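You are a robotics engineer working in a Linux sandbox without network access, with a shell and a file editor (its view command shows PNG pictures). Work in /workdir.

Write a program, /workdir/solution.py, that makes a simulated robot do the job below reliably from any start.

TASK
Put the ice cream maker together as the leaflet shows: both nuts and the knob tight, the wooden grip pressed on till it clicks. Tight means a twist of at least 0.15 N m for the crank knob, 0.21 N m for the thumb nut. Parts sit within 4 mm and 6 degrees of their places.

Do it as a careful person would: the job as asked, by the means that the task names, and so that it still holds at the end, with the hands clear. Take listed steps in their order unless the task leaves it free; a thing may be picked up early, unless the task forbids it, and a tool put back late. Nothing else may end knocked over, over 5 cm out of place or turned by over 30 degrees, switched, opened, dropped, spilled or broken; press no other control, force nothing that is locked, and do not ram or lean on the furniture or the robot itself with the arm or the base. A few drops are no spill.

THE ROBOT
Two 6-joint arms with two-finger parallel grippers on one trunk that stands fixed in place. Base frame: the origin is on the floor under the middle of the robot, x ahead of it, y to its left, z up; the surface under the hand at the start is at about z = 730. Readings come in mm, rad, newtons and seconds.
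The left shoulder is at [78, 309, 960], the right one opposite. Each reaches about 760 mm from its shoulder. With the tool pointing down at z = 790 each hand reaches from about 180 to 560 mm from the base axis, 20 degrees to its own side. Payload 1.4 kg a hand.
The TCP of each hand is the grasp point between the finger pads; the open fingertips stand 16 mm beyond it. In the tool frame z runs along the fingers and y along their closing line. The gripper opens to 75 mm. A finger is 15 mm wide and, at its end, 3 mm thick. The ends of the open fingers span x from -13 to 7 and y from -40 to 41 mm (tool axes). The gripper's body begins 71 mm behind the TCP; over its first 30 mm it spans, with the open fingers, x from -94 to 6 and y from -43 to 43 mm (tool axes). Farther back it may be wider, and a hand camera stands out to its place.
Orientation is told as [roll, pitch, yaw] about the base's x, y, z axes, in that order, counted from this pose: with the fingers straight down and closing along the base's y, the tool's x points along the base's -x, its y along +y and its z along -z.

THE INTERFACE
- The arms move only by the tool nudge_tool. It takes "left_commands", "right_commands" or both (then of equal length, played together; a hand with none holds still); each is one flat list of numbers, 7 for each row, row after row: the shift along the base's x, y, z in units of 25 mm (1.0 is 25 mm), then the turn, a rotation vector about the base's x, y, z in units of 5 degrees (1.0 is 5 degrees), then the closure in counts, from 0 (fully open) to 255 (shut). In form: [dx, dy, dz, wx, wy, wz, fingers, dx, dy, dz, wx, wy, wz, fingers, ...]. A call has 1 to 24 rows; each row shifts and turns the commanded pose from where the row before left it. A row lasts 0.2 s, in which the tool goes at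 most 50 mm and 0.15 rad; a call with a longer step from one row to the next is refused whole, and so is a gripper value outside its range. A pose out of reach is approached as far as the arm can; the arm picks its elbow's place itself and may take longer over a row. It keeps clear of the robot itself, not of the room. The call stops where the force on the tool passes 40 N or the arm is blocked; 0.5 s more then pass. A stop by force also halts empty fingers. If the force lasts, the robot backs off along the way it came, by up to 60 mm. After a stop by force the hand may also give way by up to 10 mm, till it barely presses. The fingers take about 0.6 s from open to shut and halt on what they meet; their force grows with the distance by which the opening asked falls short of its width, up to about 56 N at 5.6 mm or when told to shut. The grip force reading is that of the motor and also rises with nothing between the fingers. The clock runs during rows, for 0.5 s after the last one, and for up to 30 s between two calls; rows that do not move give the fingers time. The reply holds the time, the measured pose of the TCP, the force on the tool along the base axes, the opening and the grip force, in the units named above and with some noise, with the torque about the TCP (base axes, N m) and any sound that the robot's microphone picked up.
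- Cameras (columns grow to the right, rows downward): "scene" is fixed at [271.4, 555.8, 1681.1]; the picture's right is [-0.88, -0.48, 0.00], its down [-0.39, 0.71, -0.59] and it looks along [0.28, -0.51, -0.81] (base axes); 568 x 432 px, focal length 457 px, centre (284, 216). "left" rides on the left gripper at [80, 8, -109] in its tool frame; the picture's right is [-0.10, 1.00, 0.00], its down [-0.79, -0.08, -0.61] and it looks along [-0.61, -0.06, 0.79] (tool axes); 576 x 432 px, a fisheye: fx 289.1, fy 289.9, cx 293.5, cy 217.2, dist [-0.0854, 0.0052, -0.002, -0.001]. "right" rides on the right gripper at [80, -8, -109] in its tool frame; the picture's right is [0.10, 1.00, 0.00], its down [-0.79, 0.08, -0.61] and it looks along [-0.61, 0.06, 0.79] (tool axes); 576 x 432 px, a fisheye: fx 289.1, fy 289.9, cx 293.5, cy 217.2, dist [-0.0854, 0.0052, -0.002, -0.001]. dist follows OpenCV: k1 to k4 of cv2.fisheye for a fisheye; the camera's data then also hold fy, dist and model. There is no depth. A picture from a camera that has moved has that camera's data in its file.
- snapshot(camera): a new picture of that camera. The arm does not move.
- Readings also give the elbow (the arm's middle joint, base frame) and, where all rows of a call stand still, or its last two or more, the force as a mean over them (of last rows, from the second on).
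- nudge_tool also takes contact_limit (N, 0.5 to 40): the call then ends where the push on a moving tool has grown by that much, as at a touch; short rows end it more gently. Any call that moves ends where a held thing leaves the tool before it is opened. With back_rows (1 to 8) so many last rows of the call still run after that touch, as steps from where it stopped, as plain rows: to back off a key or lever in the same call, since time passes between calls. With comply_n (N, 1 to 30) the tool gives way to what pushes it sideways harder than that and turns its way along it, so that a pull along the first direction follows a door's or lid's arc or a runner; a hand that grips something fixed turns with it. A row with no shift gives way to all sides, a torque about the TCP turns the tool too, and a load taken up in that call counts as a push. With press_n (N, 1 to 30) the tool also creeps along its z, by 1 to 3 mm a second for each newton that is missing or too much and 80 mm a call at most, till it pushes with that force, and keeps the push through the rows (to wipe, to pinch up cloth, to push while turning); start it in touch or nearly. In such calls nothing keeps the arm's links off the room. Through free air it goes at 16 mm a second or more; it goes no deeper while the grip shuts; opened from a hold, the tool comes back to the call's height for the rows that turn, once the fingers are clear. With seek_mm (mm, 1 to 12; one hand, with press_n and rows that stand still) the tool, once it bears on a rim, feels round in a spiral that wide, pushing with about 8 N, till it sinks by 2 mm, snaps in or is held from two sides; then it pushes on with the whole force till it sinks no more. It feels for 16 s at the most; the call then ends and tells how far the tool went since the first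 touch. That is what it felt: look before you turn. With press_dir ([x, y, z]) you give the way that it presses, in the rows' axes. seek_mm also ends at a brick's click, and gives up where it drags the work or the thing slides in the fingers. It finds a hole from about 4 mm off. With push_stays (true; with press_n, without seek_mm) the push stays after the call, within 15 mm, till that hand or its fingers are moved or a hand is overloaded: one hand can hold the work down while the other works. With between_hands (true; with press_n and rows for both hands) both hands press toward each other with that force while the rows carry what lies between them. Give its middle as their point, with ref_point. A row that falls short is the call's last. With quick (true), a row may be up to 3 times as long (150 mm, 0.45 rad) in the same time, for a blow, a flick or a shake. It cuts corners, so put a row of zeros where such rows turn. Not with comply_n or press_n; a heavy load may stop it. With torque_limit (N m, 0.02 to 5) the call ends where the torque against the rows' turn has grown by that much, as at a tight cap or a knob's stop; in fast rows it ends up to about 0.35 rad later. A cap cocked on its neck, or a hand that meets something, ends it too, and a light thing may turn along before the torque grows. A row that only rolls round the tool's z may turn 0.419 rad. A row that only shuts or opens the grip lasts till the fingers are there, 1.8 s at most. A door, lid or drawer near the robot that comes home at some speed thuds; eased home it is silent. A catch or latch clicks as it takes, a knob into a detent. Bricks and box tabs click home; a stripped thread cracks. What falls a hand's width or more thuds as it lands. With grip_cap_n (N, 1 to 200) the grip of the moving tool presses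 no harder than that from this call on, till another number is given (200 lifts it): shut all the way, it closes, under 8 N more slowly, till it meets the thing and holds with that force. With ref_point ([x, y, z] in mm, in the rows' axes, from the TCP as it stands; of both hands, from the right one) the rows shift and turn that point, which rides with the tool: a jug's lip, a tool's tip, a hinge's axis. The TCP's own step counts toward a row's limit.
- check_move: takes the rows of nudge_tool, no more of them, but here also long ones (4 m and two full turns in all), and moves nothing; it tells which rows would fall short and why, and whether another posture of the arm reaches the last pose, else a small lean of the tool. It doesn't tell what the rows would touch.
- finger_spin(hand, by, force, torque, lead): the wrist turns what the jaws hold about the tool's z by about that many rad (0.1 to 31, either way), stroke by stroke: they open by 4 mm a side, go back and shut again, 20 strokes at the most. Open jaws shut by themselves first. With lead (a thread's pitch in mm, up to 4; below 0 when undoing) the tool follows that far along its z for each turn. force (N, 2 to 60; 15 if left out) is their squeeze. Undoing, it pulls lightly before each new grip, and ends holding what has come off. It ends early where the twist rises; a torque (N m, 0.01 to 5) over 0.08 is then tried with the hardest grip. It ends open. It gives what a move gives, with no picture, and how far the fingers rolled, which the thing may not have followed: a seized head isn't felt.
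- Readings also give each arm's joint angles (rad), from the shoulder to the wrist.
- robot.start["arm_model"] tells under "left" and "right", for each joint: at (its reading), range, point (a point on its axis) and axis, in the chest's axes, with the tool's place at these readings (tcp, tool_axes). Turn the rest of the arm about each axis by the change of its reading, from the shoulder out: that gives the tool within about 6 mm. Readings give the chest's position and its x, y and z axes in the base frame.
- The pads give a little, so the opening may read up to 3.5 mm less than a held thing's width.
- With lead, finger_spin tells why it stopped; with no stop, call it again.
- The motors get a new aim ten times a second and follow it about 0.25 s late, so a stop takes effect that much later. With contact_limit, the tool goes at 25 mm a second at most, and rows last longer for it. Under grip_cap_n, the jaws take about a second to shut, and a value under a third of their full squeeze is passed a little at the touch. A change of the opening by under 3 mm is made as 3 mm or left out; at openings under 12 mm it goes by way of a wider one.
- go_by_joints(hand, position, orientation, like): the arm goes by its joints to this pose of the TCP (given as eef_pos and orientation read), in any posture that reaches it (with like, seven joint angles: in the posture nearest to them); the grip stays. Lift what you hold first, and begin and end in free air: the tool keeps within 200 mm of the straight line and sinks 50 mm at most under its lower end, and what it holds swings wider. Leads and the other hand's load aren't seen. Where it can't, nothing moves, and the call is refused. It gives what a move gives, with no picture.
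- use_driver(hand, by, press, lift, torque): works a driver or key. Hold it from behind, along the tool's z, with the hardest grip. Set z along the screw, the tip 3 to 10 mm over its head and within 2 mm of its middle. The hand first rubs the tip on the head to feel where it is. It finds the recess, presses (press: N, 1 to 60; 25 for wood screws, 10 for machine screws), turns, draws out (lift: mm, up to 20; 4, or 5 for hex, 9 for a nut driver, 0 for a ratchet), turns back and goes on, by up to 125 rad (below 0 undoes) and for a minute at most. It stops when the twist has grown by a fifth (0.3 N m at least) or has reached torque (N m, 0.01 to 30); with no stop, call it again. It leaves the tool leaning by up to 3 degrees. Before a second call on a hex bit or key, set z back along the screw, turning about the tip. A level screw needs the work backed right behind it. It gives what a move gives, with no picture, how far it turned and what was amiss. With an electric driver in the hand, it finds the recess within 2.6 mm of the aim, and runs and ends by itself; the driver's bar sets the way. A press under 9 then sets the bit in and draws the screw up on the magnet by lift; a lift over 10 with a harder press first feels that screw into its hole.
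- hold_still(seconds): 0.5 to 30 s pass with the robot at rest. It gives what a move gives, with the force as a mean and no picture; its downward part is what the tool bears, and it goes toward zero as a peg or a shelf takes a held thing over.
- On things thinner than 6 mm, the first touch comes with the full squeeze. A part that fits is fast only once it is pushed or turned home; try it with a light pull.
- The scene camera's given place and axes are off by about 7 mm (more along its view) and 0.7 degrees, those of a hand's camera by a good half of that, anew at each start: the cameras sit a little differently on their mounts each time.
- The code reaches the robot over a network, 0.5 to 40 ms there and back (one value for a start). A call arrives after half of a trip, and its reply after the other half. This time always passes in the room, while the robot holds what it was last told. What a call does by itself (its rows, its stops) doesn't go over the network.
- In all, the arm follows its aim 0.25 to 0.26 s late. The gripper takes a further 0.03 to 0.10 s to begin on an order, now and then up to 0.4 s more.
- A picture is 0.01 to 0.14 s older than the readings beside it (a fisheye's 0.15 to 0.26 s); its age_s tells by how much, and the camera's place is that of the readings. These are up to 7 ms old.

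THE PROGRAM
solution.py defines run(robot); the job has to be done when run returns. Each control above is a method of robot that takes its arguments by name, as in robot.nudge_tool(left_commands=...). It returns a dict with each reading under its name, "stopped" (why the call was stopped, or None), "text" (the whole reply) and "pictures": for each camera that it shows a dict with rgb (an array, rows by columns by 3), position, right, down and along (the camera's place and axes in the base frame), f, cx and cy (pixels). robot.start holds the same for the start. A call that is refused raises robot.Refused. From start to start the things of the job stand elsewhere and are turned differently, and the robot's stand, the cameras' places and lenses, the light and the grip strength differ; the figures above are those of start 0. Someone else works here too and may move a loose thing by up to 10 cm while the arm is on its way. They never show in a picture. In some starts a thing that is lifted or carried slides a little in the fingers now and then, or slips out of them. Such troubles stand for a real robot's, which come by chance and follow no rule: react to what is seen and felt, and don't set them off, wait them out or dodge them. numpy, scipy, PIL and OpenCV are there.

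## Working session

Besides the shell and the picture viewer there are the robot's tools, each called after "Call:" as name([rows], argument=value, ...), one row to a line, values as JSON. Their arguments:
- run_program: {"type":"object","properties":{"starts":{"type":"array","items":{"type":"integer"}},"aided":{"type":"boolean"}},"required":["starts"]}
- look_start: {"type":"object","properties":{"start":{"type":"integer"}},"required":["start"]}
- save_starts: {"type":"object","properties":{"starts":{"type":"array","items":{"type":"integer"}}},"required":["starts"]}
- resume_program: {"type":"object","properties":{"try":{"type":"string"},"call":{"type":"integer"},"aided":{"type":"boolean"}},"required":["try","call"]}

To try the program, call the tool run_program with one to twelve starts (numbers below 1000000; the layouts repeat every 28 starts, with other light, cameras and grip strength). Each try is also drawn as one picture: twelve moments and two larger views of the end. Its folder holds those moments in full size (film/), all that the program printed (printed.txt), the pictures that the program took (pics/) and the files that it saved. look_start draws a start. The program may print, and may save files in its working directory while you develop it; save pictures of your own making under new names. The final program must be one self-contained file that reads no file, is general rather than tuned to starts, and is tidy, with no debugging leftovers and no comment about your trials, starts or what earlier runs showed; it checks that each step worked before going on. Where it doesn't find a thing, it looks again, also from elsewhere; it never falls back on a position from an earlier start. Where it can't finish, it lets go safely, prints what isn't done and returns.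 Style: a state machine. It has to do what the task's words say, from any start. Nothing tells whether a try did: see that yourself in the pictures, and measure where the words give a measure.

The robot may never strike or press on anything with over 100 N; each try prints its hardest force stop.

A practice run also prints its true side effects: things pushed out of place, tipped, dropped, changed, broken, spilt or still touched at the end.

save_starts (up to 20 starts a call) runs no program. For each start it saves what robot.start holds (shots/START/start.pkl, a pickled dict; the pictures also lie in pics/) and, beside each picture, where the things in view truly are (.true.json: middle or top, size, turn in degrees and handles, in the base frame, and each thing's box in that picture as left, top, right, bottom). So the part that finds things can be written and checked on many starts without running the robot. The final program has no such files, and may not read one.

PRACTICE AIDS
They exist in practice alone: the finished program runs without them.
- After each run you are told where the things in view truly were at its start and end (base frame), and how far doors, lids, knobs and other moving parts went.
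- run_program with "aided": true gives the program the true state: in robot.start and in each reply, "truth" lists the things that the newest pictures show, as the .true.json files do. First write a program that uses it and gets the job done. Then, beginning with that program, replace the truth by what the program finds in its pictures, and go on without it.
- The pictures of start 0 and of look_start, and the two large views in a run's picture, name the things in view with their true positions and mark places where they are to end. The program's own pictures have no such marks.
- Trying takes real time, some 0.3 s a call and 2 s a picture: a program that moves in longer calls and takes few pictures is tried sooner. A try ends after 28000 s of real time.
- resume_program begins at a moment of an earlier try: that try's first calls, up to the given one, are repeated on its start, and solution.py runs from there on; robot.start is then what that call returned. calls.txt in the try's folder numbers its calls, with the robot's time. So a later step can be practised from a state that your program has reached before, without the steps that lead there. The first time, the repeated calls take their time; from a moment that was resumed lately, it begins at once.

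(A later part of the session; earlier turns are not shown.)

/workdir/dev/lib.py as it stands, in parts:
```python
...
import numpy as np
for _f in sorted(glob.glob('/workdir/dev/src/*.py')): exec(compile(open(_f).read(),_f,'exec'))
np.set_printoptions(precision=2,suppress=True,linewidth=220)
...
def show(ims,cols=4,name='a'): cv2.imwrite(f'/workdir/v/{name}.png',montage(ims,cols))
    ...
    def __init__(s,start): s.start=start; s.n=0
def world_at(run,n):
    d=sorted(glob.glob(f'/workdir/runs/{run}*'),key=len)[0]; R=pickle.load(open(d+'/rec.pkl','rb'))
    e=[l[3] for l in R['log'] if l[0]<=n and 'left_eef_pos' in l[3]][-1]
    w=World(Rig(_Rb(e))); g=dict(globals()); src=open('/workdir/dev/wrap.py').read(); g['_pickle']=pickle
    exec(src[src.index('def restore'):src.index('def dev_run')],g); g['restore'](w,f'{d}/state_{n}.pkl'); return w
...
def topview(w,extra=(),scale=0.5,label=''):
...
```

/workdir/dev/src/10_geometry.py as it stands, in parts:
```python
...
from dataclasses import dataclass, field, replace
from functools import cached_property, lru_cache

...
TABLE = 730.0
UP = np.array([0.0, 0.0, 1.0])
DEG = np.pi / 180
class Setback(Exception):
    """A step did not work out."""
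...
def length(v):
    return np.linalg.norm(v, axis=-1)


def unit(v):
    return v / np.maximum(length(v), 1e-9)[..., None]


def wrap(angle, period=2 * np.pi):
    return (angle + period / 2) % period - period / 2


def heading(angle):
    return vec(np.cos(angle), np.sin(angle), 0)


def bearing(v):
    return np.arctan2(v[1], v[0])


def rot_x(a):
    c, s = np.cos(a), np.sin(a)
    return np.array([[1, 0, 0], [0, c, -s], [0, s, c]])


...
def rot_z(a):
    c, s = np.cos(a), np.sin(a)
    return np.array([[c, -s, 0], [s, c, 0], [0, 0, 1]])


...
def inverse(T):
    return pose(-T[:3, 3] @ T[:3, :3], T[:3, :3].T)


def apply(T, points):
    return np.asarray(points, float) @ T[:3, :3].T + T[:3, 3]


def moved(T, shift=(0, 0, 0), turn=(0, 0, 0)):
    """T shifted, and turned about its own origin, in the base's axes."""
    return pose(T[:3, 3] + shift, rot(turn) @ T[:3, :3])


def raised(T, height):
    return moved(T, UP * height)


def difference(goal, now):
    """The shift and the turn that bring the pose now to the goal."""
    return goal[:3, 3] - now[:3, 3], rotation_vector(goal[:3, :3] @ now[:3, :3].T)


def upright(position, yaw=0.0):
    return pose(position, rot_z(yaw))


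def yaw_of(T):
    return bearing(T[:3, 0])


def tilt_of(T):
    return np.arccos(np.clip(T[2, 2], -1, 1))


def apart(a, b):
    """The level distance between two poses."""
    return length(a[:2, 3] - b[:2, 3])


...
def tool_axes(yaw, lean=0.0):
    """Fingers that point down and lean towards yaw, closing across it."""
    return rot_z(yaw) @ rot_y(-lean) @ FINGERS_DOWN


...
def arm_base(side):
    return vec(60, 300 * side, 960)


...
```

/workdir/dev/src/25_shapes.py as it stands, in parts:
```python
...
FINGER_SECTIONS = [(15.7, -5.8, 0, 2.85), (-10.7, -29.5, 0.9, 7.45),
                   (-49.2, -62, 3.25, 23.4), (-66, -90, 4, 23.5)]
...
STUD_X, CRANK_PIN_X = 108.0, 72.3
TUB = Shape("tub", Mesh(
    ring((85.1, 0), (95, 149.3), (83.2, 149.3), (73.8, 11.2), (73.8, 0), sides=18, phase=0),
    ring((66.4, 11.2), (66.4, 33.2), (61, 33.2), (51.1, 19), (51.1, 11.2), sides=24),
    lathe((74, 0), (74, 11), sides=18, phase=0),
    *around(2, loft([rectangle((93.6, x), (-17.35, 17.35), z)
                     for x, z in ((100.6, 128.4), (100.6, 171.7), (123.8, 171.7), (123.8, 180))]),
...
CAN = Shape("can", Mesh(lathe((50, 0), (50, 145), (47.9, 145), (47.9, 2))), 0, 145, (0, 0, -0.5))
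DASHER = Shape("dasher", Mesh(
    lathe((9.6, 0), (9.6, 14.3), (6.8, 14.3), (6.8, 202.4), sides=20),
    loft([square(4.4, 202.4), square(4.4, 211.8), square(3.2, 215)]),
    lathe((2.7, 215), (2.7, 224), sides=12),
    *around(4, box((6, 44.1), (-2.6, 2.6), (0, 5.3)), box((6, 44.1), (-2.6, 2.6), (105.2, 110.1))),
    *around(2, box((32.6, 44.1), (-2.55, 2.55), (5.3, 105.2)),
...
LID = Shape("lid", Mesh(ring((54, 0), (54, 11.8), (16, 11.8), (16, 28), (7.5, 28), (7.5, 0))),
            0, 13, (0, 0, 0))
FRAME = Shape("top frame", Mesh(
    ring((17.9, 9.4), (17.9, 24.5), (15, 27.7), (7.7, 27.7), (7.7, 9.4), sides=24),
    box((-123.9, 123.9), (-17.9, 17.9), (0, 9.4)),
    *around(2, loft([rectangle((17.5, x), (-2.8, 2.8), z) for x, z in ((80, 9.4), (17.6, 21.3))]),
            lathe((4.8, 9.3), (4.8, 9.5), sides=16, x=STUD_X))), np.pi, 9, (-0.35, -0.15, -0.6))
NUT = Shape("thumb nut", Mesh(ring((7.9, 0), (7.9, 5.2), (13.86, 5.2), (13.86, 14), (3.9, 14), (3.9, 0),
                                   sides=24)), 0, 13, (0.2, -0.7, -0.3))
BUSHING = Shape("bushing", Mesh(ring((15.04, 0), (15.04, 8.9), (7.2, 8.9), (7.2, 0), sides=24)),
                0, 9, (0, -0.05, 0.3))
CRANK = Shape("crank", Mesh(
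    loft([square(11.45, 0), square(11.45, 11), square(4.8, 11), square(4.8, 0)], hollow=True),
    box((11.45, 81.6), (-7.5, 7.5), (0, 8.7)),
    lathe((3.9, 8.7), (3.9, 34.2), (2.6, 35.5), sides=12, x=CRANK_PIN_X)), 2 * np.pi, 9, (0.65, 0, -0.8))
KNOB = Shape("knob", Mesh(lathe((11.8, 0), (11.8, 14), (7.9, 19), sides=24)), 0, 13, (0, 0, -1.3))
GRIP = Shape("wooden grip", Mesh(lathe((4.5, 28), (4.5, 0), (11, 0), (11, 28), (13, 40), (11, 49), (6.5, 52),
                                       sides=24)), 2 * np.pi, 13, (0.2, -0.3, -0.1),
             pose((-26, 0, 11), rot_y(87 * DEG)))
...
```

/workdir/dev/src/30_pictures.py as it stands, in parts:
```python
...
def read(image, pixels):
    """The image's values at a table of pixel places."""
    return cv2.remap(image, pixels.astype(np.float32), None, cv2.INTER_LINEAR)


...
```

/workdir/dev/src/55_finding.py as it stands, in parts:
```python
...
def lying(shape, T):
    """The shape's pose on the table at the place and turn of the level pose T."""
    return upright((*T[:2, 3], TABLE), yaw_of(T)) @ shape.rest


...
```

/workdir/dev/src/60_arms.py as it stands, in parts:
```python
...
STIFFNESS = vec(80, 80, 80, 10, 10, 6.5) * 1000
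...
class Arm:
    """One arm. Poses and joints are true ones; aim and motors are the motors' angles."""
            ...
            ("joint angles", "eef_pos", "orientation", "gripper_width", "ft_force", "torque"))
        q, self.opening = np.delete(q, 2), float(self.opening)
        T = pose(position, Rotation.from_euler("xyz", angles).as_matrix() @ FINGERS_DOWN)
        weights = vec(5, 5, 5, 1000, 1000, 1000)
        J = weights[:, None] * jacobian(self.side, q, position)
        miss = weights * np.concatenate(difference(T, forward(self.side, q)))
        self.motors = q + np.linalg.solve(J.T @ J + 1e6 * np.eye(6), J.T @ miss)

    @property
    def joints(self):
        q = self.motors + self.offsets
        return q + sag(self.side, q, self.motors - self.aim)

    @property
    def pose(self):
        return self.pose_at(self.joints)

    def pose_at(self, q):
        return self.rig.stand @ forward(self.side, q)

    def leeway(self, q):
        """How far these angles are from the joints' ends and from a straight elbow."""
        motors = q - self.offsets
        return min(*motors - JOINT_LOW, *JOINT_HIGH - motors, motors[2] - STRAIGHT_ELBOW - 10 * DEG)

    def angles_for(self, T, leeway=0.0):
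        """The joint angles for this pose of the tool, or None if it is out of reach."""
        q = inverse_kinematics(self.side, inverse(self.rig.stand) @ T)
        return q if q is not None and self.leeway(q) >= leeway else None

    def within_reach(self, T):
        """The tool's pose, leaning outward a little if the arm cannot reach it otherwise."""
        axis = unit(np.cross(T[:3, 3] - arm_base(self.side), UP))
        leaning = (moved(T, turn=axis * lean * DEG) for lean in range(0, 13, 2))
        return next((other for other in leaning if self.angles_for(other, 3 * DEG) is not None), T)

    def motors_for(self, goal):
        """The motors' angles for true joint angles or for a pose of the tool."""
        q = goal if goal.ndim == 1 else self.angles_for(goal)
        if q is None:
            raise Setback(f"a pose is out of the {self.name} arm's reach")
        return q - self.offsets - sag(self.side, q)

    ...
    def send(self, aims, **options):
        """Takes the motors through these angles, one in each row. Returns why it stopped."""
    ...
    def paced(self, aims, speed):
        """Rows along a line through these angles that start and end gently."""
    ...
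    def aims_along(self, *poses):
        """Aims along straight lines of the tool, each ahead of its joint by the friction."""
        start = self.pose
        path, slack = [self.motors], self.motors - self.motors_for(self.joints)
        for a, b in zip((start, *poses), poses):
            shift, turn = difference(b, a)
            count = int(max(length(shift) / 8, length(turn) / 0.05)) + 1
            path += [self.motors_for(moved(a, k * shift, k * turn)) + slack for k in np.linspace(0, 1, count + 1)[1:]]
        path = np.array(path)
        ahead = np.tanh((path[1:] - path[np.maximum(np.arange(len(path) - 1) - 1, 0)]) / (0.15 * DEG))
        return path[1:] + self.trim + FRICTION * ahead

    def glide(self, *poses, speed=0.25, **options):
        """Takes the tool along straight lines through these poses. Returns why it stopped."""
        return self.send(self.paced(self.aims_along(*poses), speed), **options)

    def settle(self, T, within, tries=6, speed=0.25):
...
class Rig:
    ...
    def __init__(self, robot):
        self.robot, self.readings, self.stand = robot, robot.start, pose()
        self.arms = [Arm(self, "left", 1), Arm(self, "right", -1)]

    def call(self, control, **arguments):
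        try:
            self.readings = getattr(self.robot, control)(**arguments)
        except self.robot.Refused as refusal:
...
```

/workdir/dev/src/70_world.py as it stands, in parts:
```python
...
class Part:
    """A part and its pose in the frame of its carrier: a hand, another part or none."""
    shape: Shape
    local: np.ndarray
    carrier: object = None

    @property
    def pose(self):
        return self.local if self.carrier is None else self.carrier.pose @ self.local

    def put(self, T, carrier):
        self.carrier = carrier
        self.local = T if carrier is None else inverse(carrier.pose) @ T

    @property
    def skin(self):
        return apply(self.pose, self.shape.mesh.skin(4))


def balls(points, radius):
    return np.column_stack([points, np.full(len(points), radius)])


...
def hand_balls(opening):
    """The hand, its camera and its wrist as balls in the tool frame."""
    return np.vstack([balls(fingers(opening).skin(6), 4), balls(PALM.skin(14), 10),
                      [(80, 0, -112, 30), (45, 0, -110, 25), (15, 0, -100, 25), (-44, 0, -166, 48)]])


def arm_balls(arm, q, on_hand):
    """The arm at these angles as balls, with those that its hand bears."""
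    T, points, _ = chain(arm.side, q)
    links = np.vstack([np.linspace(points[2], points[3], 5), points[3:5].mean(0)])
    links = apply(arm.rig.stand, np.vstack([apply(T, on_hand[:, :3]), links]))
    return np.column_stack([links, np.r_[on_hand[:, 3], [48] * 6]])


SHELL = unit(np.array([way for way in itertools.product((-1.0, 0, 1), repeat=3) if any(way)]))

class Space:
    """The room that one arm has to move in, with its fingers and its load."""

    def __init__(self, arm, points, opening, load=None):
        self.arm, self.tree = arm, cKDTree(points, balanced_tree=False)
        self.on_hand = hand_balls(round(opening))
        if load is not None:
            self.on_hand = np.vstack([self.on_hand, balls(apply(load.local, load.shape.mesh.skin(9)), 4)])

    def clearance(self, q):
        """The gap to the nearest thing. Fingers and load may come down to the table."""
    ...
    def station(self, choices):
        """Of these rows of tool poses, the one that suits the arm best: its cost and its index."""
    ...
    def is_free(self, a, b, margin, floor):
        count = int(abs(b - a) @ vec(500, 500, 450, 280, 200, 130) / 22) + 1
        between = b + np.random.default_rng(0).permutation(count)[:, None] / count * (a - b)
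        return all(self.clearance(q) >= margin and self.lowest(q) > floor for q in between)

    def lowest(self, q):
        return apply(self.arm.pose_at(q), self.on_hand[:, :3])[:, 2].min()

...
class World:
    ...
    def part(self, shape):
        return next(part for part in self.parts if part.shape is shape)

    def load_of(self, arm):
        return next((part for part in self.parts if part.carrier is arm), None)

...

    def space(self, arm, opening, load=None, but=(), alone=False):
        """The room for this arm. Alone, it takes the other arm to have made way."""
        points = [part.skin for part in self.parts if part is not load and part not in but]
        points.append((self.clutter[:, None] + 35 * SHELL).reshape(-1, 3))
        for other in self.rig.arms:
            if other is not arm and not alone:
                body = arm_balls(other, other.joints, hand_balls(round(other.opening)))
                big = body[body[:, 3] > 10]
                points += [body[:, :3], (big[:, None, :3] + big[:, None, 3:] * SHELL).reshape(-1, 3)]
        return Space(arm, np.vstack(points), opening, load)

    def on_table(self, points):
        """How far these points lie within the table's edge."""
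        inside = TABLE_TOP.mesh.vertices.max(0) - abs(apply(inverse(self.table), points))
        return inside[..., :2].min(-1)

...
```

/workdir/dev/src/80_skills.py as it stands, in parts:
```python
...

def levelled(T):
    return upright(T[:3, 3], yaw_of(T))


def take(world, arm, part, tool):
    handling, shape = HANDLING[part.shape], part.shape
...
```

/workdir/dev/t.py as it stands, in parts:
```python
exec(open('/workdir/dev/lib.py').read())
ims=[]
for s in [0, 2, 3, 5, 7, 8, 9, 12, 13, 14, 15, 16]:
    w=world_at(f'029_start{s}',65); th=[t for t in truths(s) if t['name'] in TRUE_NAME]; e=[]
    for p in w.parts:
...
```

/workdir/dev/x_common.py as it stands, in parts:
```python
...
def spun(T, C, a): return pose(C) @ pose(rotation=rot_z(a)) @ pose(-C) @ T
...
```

View /workdir/v/a.png

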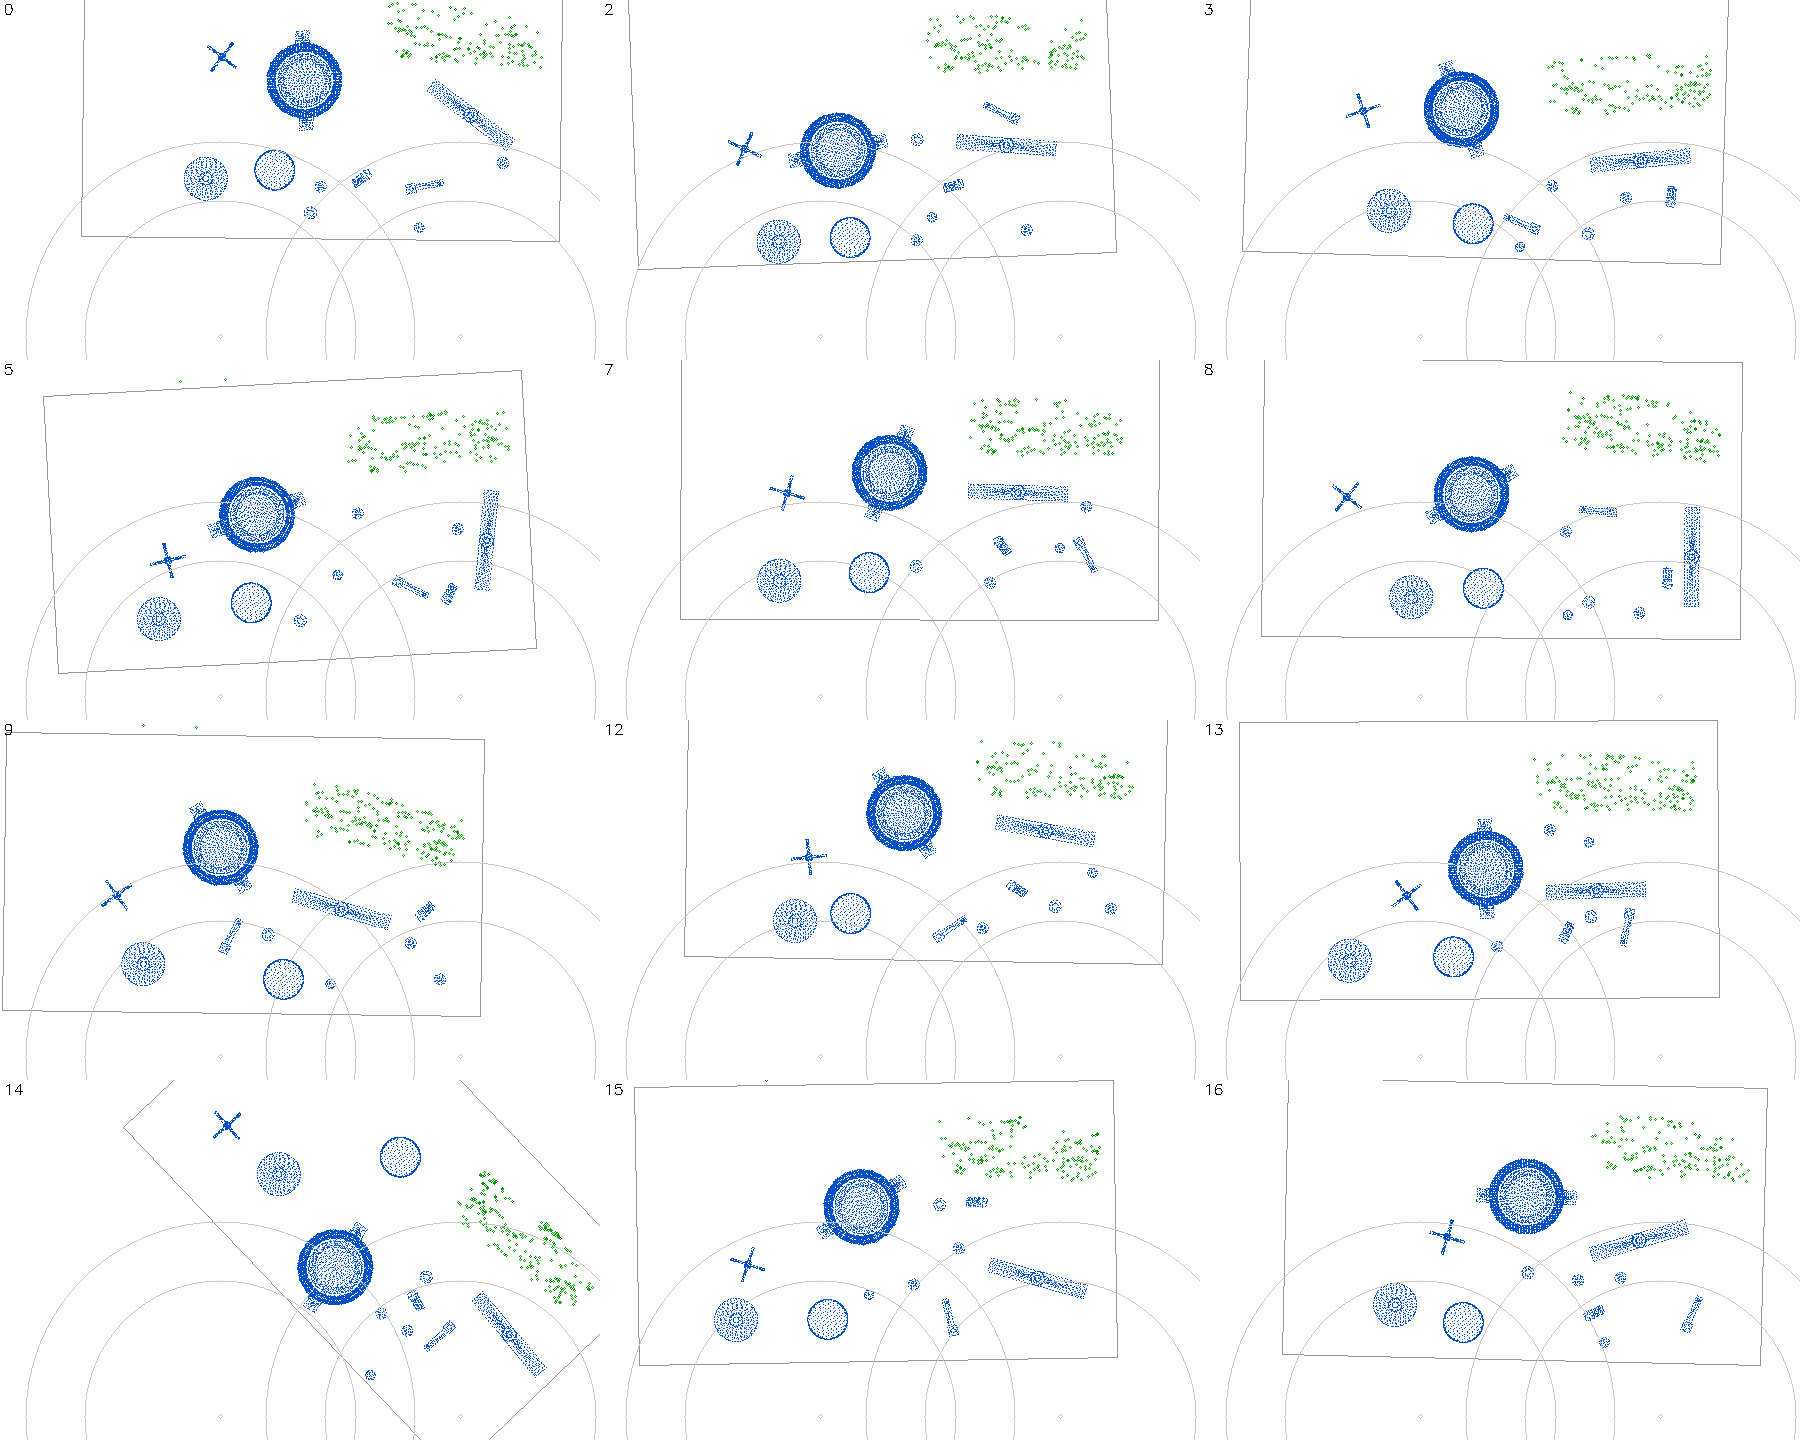

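```bash
cd /workdir; python3 - <<'E'
def sub(f,a,b):
    f='dev/src/'+f; s=open(f).read(); assert s.count(a)==1,(f,a,s.count(a)); open(f,'w').write(s.replace(a,b))
sub('10_geometry.py','''def difference(goal, now):''','''def spun(T, centre, angle):
    """T turned about the upright line through the centre."""
    return upright(centre, angle) @ pose(-centre) @ T


def between(a, b, share):
    shift, turn = difference(b, a)
    return moved(a, share * shift, share * turn)


def difference(goal, now):''')
sub('10_geometry.py','''def tilt_of(T):''','''def levelled(T):
    return upright(T[:3, 3], yaw_of(T))


def tilt_of(T):''')
sub('10_geometry.py','''from functools import''','''from enum import Enum, auto
from functools import''')
sub('60_arms.py','''            path += [self.motors_for(moved(a, k * shift, k * turn)) + slack for k in np.linspace(0, 1, count + 1)[1:]]''','''            path += [self.motors_for(between(a, b, k / count)) + slack for k in range(1, count + 1)]''')
sub('60_arms.py','''    def glide(self, *poses, speed=0.25, **options):
        """Takes the tool along straight lines through these poses. Returns why it stopped."""
        return self.send(self.paced(self.aims_along(*poses), speed), **options)
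''','''    def glide(self, *poses, speed=0.25, lead=0.0, **options):
        """Takes the tool along straight lines through these poses. Returns why it stopped."""
        return self.send(self.paced(self.aims_along(*poses) + lead, speed), **options)

    def relax(self):
        """Stops pushing."""
        self.trim = np.zeros(6)
        self.send(self.paced([self.motors], 0.25))
''')
sub('60_arms.py','''    def leeway(self, q):''','''    @property
    def twist(self):
        """The clockwise torque of the last joint, in N mm."""
        return -self.side * STIFFNESS[5] * (self.aim - self.motors)[5]

    def leeway(self, q):''')
sub('60_arms.py','''        self.robot, self.readings, self.stand = robot, robot.start, pose()
        self.arms = [Arm(self, "left", 1), Arm(self, "right", -1)]
''','''        self.robot, self.readings, self.stand = robot, robot.start, pose()
        self.arms = [Arm(self, "left", 1), Arm(self, "right", -1)]

    def other(self, arm):
        return self.arms[arm is self.arms[0]]
''')
sub('70_world.py','''    carrier: object = None

''','''    carrier: object = None
    fitted: bool = False

''')
sub('70_world.py','''    def space(self, arm, opening, load=None, but=(), alone=False):
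        """The room for this arm. Alone, it takes the other arm to have made way."""
        points = [part.skin for part in self.parts if part is not load and part not in but]
        points.append((self.clutter[:, None] + 35 * SHELL).reshape(-1, 3))
        for other in self.rig.arms:
            if other is not arm and not alone:
                body = arm_balls(other, other.joints, hand_balls(round(other.opening)))
                big = body[body[:, 3] > 10]
                points += [body[:, :3], (big[:, None, :3] + big[:, None, 3:] * SHELL).reshape(-1, 3)]
        return Space(arm, np.vstack(points), opening, load)
''','''    def loose(self):
        return [part for part in self.parts if part.carrier is None and part.shape is not TUB]

    def assembly(self):
        return [part for part in self.parts if part.carrier is self.part(TUB) or part.shape is TUB]

    def obstacles(self, *but):
        points = [part.skin for part in self.parts if part not in but]
        return np.vstack([*points, skin_of(balls(self.clutter, 35))])

    def space(self, arm, opening, but=(), more=()):
        """The room for this arm and its load among the things, and among more points."""
        load = self.load_of(arm)
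        return Space(arm, np.vstack([self.obstacles(load, *but), *more]), opening, None if load in but else load)
''')
sub('70_world.py','''

class Space:''','''

def skin_of(body):
    """Points on the surface of these balls."""
    big = body[body[:, 3] > 10]
    return np.vstack([body[:, :3], (big[:, None, :3] + big[:, None, 3:] * SHELL).reshape(-1, 3)])


def arm_skin(arm, q):
    return skin_of(arm_balls(arm, q, hand_balls(round(arm.opening))))


class Space:''')
s=open('dev/src/70_world.py').read().replace('''        between = b + np.random.default_rng(0).permutation(count)[:, None] / count * (a - b)
        return all(self.clearance(q) >= margin and self.lowest(q) > floor for q in between)''','''        steps = b + np.random.default_rng(0).permutation(count)[:, None] / count * (a - b)
        return all(self.clearance(q) >= margin and self.lowest(q) > floor for q in steps)''')
open('dev/src/70_world.py','w').write(s)
E
cat > dev/src/72_handling.py <<'E'


# ---------------------------------------------------------------- handling

FINGERTIP = FINGER_SECTIONS[0][0]


def pinch(point, depth, yaw, lean):
    """The tool's pose with its fingertips this far past the point."""
    return pose(point, tool_axes(yaw * DEG, lean * DEG)) @ pose((0, 0, depth - FINGERTIP))


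def turns(T, period):
    """The pose after each turn about its z by this period, or by small steps if that is 0."""
    return [T @ pose(rotation=rot_z(angle)) for angle in np.arange(0, 6.28, period or 15 * DEG)]


@dataclass(eq=False)
class Handling:
    """How a shape is taken, and where it goes.

    The grasps are tool poses in the part's frame, the best first; they hold after
    each turn by grasp_period too. The seat is a place in the host's frame, and the
    part fits there after each turn by seat_period. It goes down to it by travel, from
    as far aside as catch. A light push leaves it at stop over the seat, give or take
    slack. A threaded part is then screwed on till it bears the twist, in N mm.
    """
    grasps: list
    grasp_period: float
    width: float
    force: float
    host: Shape
    seat: tuple
    seat_period: float
    travel: float
    catch: float
    stop: float = 0.0
    slack: float = 2.5
    twist: float = 0.0
    lift: float = 45.0

    @property
    def opening(self):
        return min(self.width + 28, 75)


HANDLING = {
    CAN: Handling(
        [pinch((0, 49 * side, 131), 8, 0, lean) for lean in (20, 30, 10, 45, 0, 60) for side in (1, -1)],
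        0, width=3, force=60, host=TUB, seat=(0, 0, 12), seat_period=0, travel=140, catch=3),
    DASHER: Handling(
        [pinch((0, 0, 178), 10, 0, lean) for lean in (30, 20, 45, 60, 75)],
        0, width=13.6, force=50, host=CAN, seat=(0, 0, 4), seat_period=0, travel=141, catch=2, lift=70),
    LID: Handling(
        [pinch((0, 0, 21), 7 - lean / 20, 0, lean) for lean in (20, 10, 30, 0, 40)],
        0, width=32, force=50, host=CAN, seat=(0, 0, 137), seat_period=0, travel=91, catch=1.4),
    FRAME: Handling(
        [pinch((0, 0, 18), 6, yaw, lean) for lean in (20, 10, 0, 30, 40) for yaw in (0, 18, -18, 36, -36)],
        np.pi, width=35.8, force=55, host=TUB, seat=(0, 0, 181), seat_period=np.pi, travel=59, catch=1.4),
    NUT: Handling(
        [pinch((0, 0, 9.5), 6 - lean / 20, 0, lean) for lean in (0, 10, 20, 30, 40)],
        0, width=27.7, force=35, host=TUB, seat=(STUD_X, 0, 190.4), seat_period=0, travel=10.6, catch=1.3,
        stop=8.2, slack=1.1, twist=380),
    BUSHING: Handling(
        [pinch((0, 0, 6), 4 - lean / 20, 0, lean) for lean in (10, 20, 0, 30, 40)],
        0, width=30, force=35, host=DASHER, seat=(0, 0, 192.7), seat_period=0, travel=31.3, catch=1),
    CRANK: Handling(
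        [pinch((0, 0, 7), 5 - lean / 20, yaw, lean) for lean in (10, 20, 0, 30, 40) for yaw in (0, 180)],
        2 * np.pi, width=22.9, force=50, host=DASHER, seat=(0, 0, 202.4), seat_period=np.pi / 2,
        travel=21.6, catch=1.3, lift=55),
    KNOB: Handling(
        [pinch((0, 0, 8.5), 6.5 - lean / 20, 0, lean) for lean in (0, 10, 20, 30, 40)],
        0, width=23.6, force=35, host=CRANK, seat=(0, 0, 11), seat_period=0, travel=10.6, catch=1.2,
        stop=8.2, slack=1.1, twist=300),
    GRIP: Handling(
        [inverse(GRIP.rest) @ pinch((-2, 0, 12), 8 - abs(lean) / 20, yaw, lean)
         for lean in (0, -10, 10, 25, 40) for yaw in (0, 180)],
        2 * np.pi, width=22, force=45, host=CRANK, seat=(CRANK_PIN_X, 0, 8.7), seat_period=0,
        travel=26.8, catch=1.8, stop=4, slack=6),
}
TUB_GRASPS = [turned @ pose((0, 87.7, 149.3), rot_x(-3.8 * DEG)) @ pinch((0, 0, 0), 20 + lean / 6, yaw, lean)
              for lean in (0, 15, 30, 45) for yaw in (0, 180) for turned in turns(pose(), 20 * DEG)]
TUB_WALL = 11.6
PIN_GRASPS = [pinch((CRANK_PIN_X, 0, 22), 8, 180 + yaw, lean) for yaw in range(-60, 61, 10) for lean in (90, 98)]
HEAD_GRASPS = [turned @ pinch((0, 0, 40), 9, 0, lean) for lean in (10, 20, 30) for turned in turns(pose(), 0)]
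E
cat > dev/src/75_plans.py <<'E'


# ------------------------------------------------------------------- plans

@dataclass
class Transfer:
    """An arm takes a part with the tool at pick, and lets go of it with the tool at drop."""
    part: Part
    arm: Arm
    pick: np.ndarray
    drop: np.ndarray


@dataclass
class Site:
    """A pose of the tub at which the arm can screw on the nuts and the knob."""
    arm: Arm
    pose: np.ndarray


def seats_of(world, part, site):
    """The places where the part belongs. The crank is to point at the hand that will hold it."""
    handling = HANDLING[part.shape]
    host = world.part(handling.host).pose
    if part.shape is NUT:
        seats = [levelled(turned @ pose(handling.seat)) for turned in turns(host, np.pi)]
        others = [other for other in world.assembly() if other.shape is NUT and other is not part]
        return [seat for seat in seats if all(apart(seat, other.pose) > 50 for other in others)]
    seat = levelled(host @ pose(handling.seat))
    if part.shape is CRANK:
        wanted = bearing(arm_base(-site.arm.side) - seat[:3, 3])
        return [upright(seat[:3, 3], wanted + wrap(yaw_of(seat) - wanted, handling.seat_period))]
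    return [seat]


def table_stations(arm, handling, tool):
    return [raised(tool, handling.lift), raised(tool, 4)]


def seat_stations(arm, handling, tool):
    low = raised(tool, handling.stop + 1)
    poses = [raised(tool, handling.travel + 4), raised(low, 3), arm.within_reach(raised(tool, handling.travel + 25))]
    if handling.twist:
        poses += [spun(low, low[:3, 3], -angle * DEG) for angle in (45, 90, 135)]
    return poses


def holds(world, part, poses, stations, opening, among):
    """For each (arm, grasp number) that suits the part in one of these poses: cost and tool pose."""
    handling, found = HANDLING[part.shape], {}
    spaces = {arm: world.space(arm, opening, but=[part]) for arm in {arm for arm, _ in among}}
    for arm, number in among:
        tools = [T @ handling.grasps[number] for T in poses]
        cost, index = spaces[arm].station([stations(arm, handling, tool) for tool in tools])
        if index is not None:
            found[arm, number] = cost + number / len(handling.grasps), tools[index]
    return found


def all_holds(part, arms):
    return list(itertools.product(arms, range(len(HANDLING[part.shape].grasps))))


def picks_at(world, part, T, among):
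    handling = HANDLING[part.shape]
    return holds(world, part, turns(T, handling.grasp_period), table_stations, handling.opening, among)


def seatings(world, part, site):
    """The holds with which the part can be set in its place."""
    handling = HANDLING[part.shape]
    among = [(site.arm, 0)] if handling.twist else all_holds(part, world.rig.arms)
    period = 2 * np.pi if part.shape is CRANK else handling.seat_period
    poses = [turned for seat in seats_of(world, part, site) for turned in turns(seat, period)]
    return holds(world, part, poses, seat_stations, handling.width + 10, among)


def cheapest(part, picks, drops):
    key = min((key for key in picks if key in drops), key=lambda key: picks[key][0] + drops[key][0], default=None)
    return key and Transfer(part, key[0], picks[key][1], drops[key][1])


def distance_to_way(points, a, b):
    """The level distance of the points from the straight way between two poses."""
    offsets, way = (points - a[:3, 3])[..., :2], (b - a)[:2, 3]
    return length(offsets - np.clip(offsets @ way / (way @ way + 1), 0, 1)[..., None] * way)


def in_tubs_way(world, points, site):
    """Whether a thing with these points would be run over by the tub, or stand too near it."""
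    near = length(points.mean(-2)[..., :2] - site.pose[:2, 3]) < 190
    return near | (distance_to_way(points, world.part(TUB).pose, site.pose).min(-1) < 130)


def free_spots(world, part, site, arms):
    """Poses of the part on free table within these arms' reach, the handiest first."""
    shape, handling = part.shape, HANDLING[part.shape]
    yaws = np.arange(0, handling.grasp_period - 0.01, 30 * DEG) if handling.grasp_period else [0.0]
    spots = np.array([lying(shape, upright((x, y, 0), yaw))
                      for x in range(140, 640, 20) for y in range(-720, 721, 20) for yaw in yaws])
    radii = np.array([length(spots[:, :2, 3] - arm_base(arm.side)[:2]) for arm in arms]).min(0)
    keep = (radii > 200) & (radii < 500) & (world.on_table(spots[:, :3, 3]) > 35)
    spots, radii = spots[keep], radii[keep]
    skin = shape.mesh.skin(12)
    points = skin[::len(skin) // 60 + 1] @ spots[:, :3, :3].transpose(0, 2, 1) + spots[:, None, :3, 3]
    gaps = cKDTree(world.obstacles(part)[::3, :2]).query(points[..., :2], distance_upper_bound=70)[0].min(1)
    edges = world.on_table(points).min(1)
    costs = (length(spots[:, :2, 3] - part.pose[:2, 3]) / 300 + np.maximum(radii - 400, 0) / 80
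             + np.maximum(70 - gaps, 0) / 20 + np.maximum(70 - edges, 0) / 40)
    keep = (gaps > 28) & (edges > 20) & ~in_tubs_way(world, points, site)
    return spots[keep][costs[keep].argsort()]


def plan_moving(world, part, site, picks, wanted):
    """A transfer by one of the picks to a free spot, where one of the wanted holds can take the part."""
    handling = HANDLING[part.shape]
    spots = free_spots(world, part, site, {arm for arm, _ in wanted}) if picks and wanted else []
    for spot in spots[:6000]:
        reached = [key for key in picks if any(key[0].angles_for(turned @ handling.grasps[key[1]], 2 * DEG) is not None
                                               for turned in turns(spot, handling.grasp_period or 45 * DEG))]
        drops = picks_at(world, part, spot, reached)
        if drops and picks_at(world, part, spot, wanted):
            return cheapest(part, picks, drops)
    raise Setback(f"no way is found to move the {part.shape.name}")


def is_workable(world, site, leeway):
    """Whether the site's arm can turn the nuts and the knob there, and the other can reach the crank."""
    arm, centre = site.arm, site.pose[:3, 3]
    for x, height in ((0, 256), (STUD_X, 220), (-STUD_X, 220)):
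        point = apply(site.pose, (x, 0, height))
        outward = bearing(point - arm_base(arm.side))
        if any(arm.angles_for(pose(point, tool_axes(outward + roll * DEG)), leeway) is None for roll in (-50, 0, 50)):
            return False
    across = bearing(centre - arm_base(-arm.side))
    holder = pose(centre + 240 * UP - 45 * heading(across), tool_axes(across, np.pi / 2))
    return world.rig.other(arm).angles_for(holder, 5 * DEG + leeway) is not None


def choose_site(world):
    """The place for the tub that takes the least clearing and dragging."""
    tub, best = world.part(TUB).pose, (np.inf, None)
    for arm in world.rig.arms:
        if is_workable(world, Site(arm, tub), 1.5 * DEG) and world.on_table(tub[:3, 3]) > 55:
            return Site(arm, tub)
    skins = [part.skin[::5] for part in world.loose()]
    for arm, radius, angle in itertools.product(world.rig.arms, range(270, 350, 10), np.arange(-60, 61, 4) * DEG):
        centre = arm_base(arm.side) * (1, 1, 0) + TABLE * UP + radius * heading(angle)
        turn = wrap(angle + np.pi / 2 - yaw_of(tub), np.pi)
        site = Site(arm, upright(centre, yaw_of(tub) + turn))
        if world.on_table(centre) < 78 or not is_workable(world, site, 5 * DEG):
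            continue
        if len(world.clutter) and distance_to_way(world.clutter, tub, site.pose).min() < 170:
            continue
        cost = (sum(in_tubs_way(world, skin, site) for skin in skins) + apart(tub, site.pose) / 120
                + max(0, 110 - world.on_table(centre)) / 40)
        best = min(best, (cost, site), key=lambda choice: choice[0])
    if best[1] is None:
        raise Setback("no place is found for the tub")
    return best[1]


def plan_drag(world, site):
    """The hold on the tub's wall that takes it farthest towards the site."""
    tub, best = world.part(TUB), (-np.inf, None)
    way = [between(tub.pose, site.pose, share) for share in np.linspace(0, 1, 9)]
    for arm in world.rig.arms:
        at_tub, on_way = world.space(arm, TUB_WALL + 28), world.space(arm, TUB_WALL, but=world.assembly())
        for grasp in TUB_GRASPS:
            pick = tub.pose @ grasp
            angles = list(itertools.takewhile(lambda q: q is not None, (arm.angles_for(T @ grasp, 6 * DEG) for T in way)))
            leading = unit(apply(tub.pose, grasp[:3, 3] * (1, 1, 0)) - tub.pose[:3, 3]) @ unit((site.pose - tub.pose)[:3, 3])
            bonus = 1.5 * leading - 1.5 * (np.pi - tilt_of(pick))
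            if len(angles) < 3 or len(angles) + bonus <= best[0]:
                continue
            count = len(list(itertools.takewhile(lambda q: on_way.clearance(q) > 20, angles)))
            cost = at_tub.station([[raised(pick, 50), pick]])[0]
            if count >= 3 and count + bonus - cost / 2 > best[0]:
                best = count + bonus - cost / 2, Transfer(tub, arm, pick, way[count - 1] @ grasp)
    if best[1] is None:
        raise Setback("no hold is found on the tub")
    return best[1]
E
cat > dev/p1.py <<'E'
"""offline dry run of the planner on surveyed worlds"""
exec(open('/workdir/dev/lib.py').read())
ORDER=(CAN,DASHER,LID,FRAME,NUT,NUT,BUSHING,CRANK,KNOB,GRIP)
def lean(T): return round(180-tilt_of(T)/DEG)
def dry(w):
    out=[]; tub=w.part(TUB); site=choose_site(w); first=topview(w,[(TUB,site.pose)],0.4)
    def do(t): t.part.put(t.drop@inverse(t.pick)@t.part.pose,None)
    out.append(f'{site.arm.name[0]}{site.pose[:2,3].round()}')
    for k in range(12):
        if site.pose is tub.pose or apart(site.pose,tub.pose)<1: break
        b=[p for p in w.loose() if in_tubs_way(w,p.skin,site)]
        if b:
            p=b[0]; picks=picks_at(w,p,p.pose,all_holds(p,w.rig.arms)); want=all_holds(p,w.rig.arms if p.shape in(CRANK,GRIP) else [site.arm])[:1 if HANDLING[p.shape].twist else None]
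            t=plan_moving(w,p,site,picks,want); T=p.pose; do(t); p.local=lying(p.shape,levelled(p.pose@inverse(p.shape.rest))); out.append(f'clear:{p.shape.name[-4:]}{t.arm.name[0]}{lean(t.pick)}')
        else:
            t=plan_drag(w,site); T=tub.pose; do(t); out.append(f'DRAG{t.arm.name[0]}{lean(t.pick)}/{apart(T,tub.pose):.0f}')
    second=topview(w,[],0.4)
    for s in ORDER:
        p=[p for p in w.parts if p.shape is s and not p.fitted][0]
        drops=seatings(w,p,site); picks=picks_at(w,p,p.pose,all_holds(p,w.rig.arms)); t=cheapest(p,picks,drops)
        if not t:
            m=plan_moving(w,p,site,picks,list(drops)); do(m); out.append(f'move:{m.arm.name[0]}{lean(m.pick)}'); t=cheapest(p,picks_at(w,p,p.pose,list(drops)),drops)
        g=[g for g in HANDLING[s].grasps if min(abs(inverse(T)@t.pick-g).max() for T in turns(p.pose,HANDLING[s].grasp_period))<1e-3][0]
        p.put(t.drop@inverse(g),tub); p.fitted=True; out.append(f'{s.name[-4:]}:{t.arm.name[0]}{lean(t.drop)}')
    return out,first,second
ims=[]
for s in sys.argv[1:]:
    w=world_at(f'029_start{s}',65); t0=time.time()
    try: out,a,b=dry(w); ims+=[a,b]
    except Setback as e: out=['FAIL',str(e)]; ims+=[topview(w,[],0.4)]*2
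    print(s,'%.0fs'%(time.time()-t0),*out,flush=True)
show(ims,4)
E
rm dev/src/80_skills.py; sed -i 's/^def world_at(run,n):/def world_at(run,n):/' dev/lib.py; timeout 550 python3 dev/p1.py 0 2 3 5 7 8 9 12 13 14 15 16
```

```text
0 1s FAIL no hold is found on the tub
2 3s FAIL no way is found to move the top frame
3 4s l[373. 367.] clear:lidl20 DRAGl30/306 can:l20 sher:l45 lid:l40 move:r30 rame:l20 move:r30  nut:l0  nut:l0 hing:l10 rank:l10 knob:l0 move:r0 grip:r87
5 4s l[393. 229.] clear:canl20 DRAGl4/123 can:l20 sher:l30 lid:l40 move:r20 rame:l20 move:r0  nut:l0 move:r0  nut:l0 hing:l10 rank:l20 knob:l0 grip:r77
7 5s l[377. 209.] clear:canl20 clear:hingr10 DRAGl30/255 can:l20 sher:l30 lid:l40 move:r20 rame:l20  nut:l0 move:r0  nut:l0 hing:l10 move:r10 rank:l10 move:r0 knob:l0 grip:r87
8 4s l[340. 125.] clear:canl20 DRAGl4/229 can:l20 sher:l30 lid:l40 rame:r30 move:l20  nut:l0 move:l30  nut:l0 hing:l10 move:r10 rank:r30 knob:l0 grip:r77
9 4s l[380. 300.] clear:hingl10 clear:rankl10 DRAGl30/201 can:l20 sher:l30 lid:l40 rame:l20 move:r0  nut:l0 move:r0  nut:l0 hing:l10 rank:l10 knob:l0 grip:r77
12 2s FAIL no way is found to move the top frame
13 4s l[371. 162.] clear:canl20 clear: nutl0 DRAGl15/160 can:l20 sher:l30 lid:l40 rame:l30  nut:l0 move:l40  nut:l0 hing:l20 rank:r40 move:r30 knob:l0 grip:r77
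14 6s r[305. -64.] clear: nutr0 clear: nutr0 clear:hingr10 clear:knobr0 clear:gripr40 DRAGr4/148 can:r60 sher:l75 lid:l40 rame:r20  nut:r0  nut:r0 hing:r10 rank:l40 knob:r0 move:r40 grip:r87
15 4s FAIL no way is found to move the wooden grip
16 5s l[313.  88.] clear:canl20 clear:hingl10 DRAGl30/301 can:l20 sher:l30 lid:l40 rame:r20 move:l30  nut:l0  nut:l0 hing:l10 move:r10 rank:r20 knob:l0 grip:r87
```

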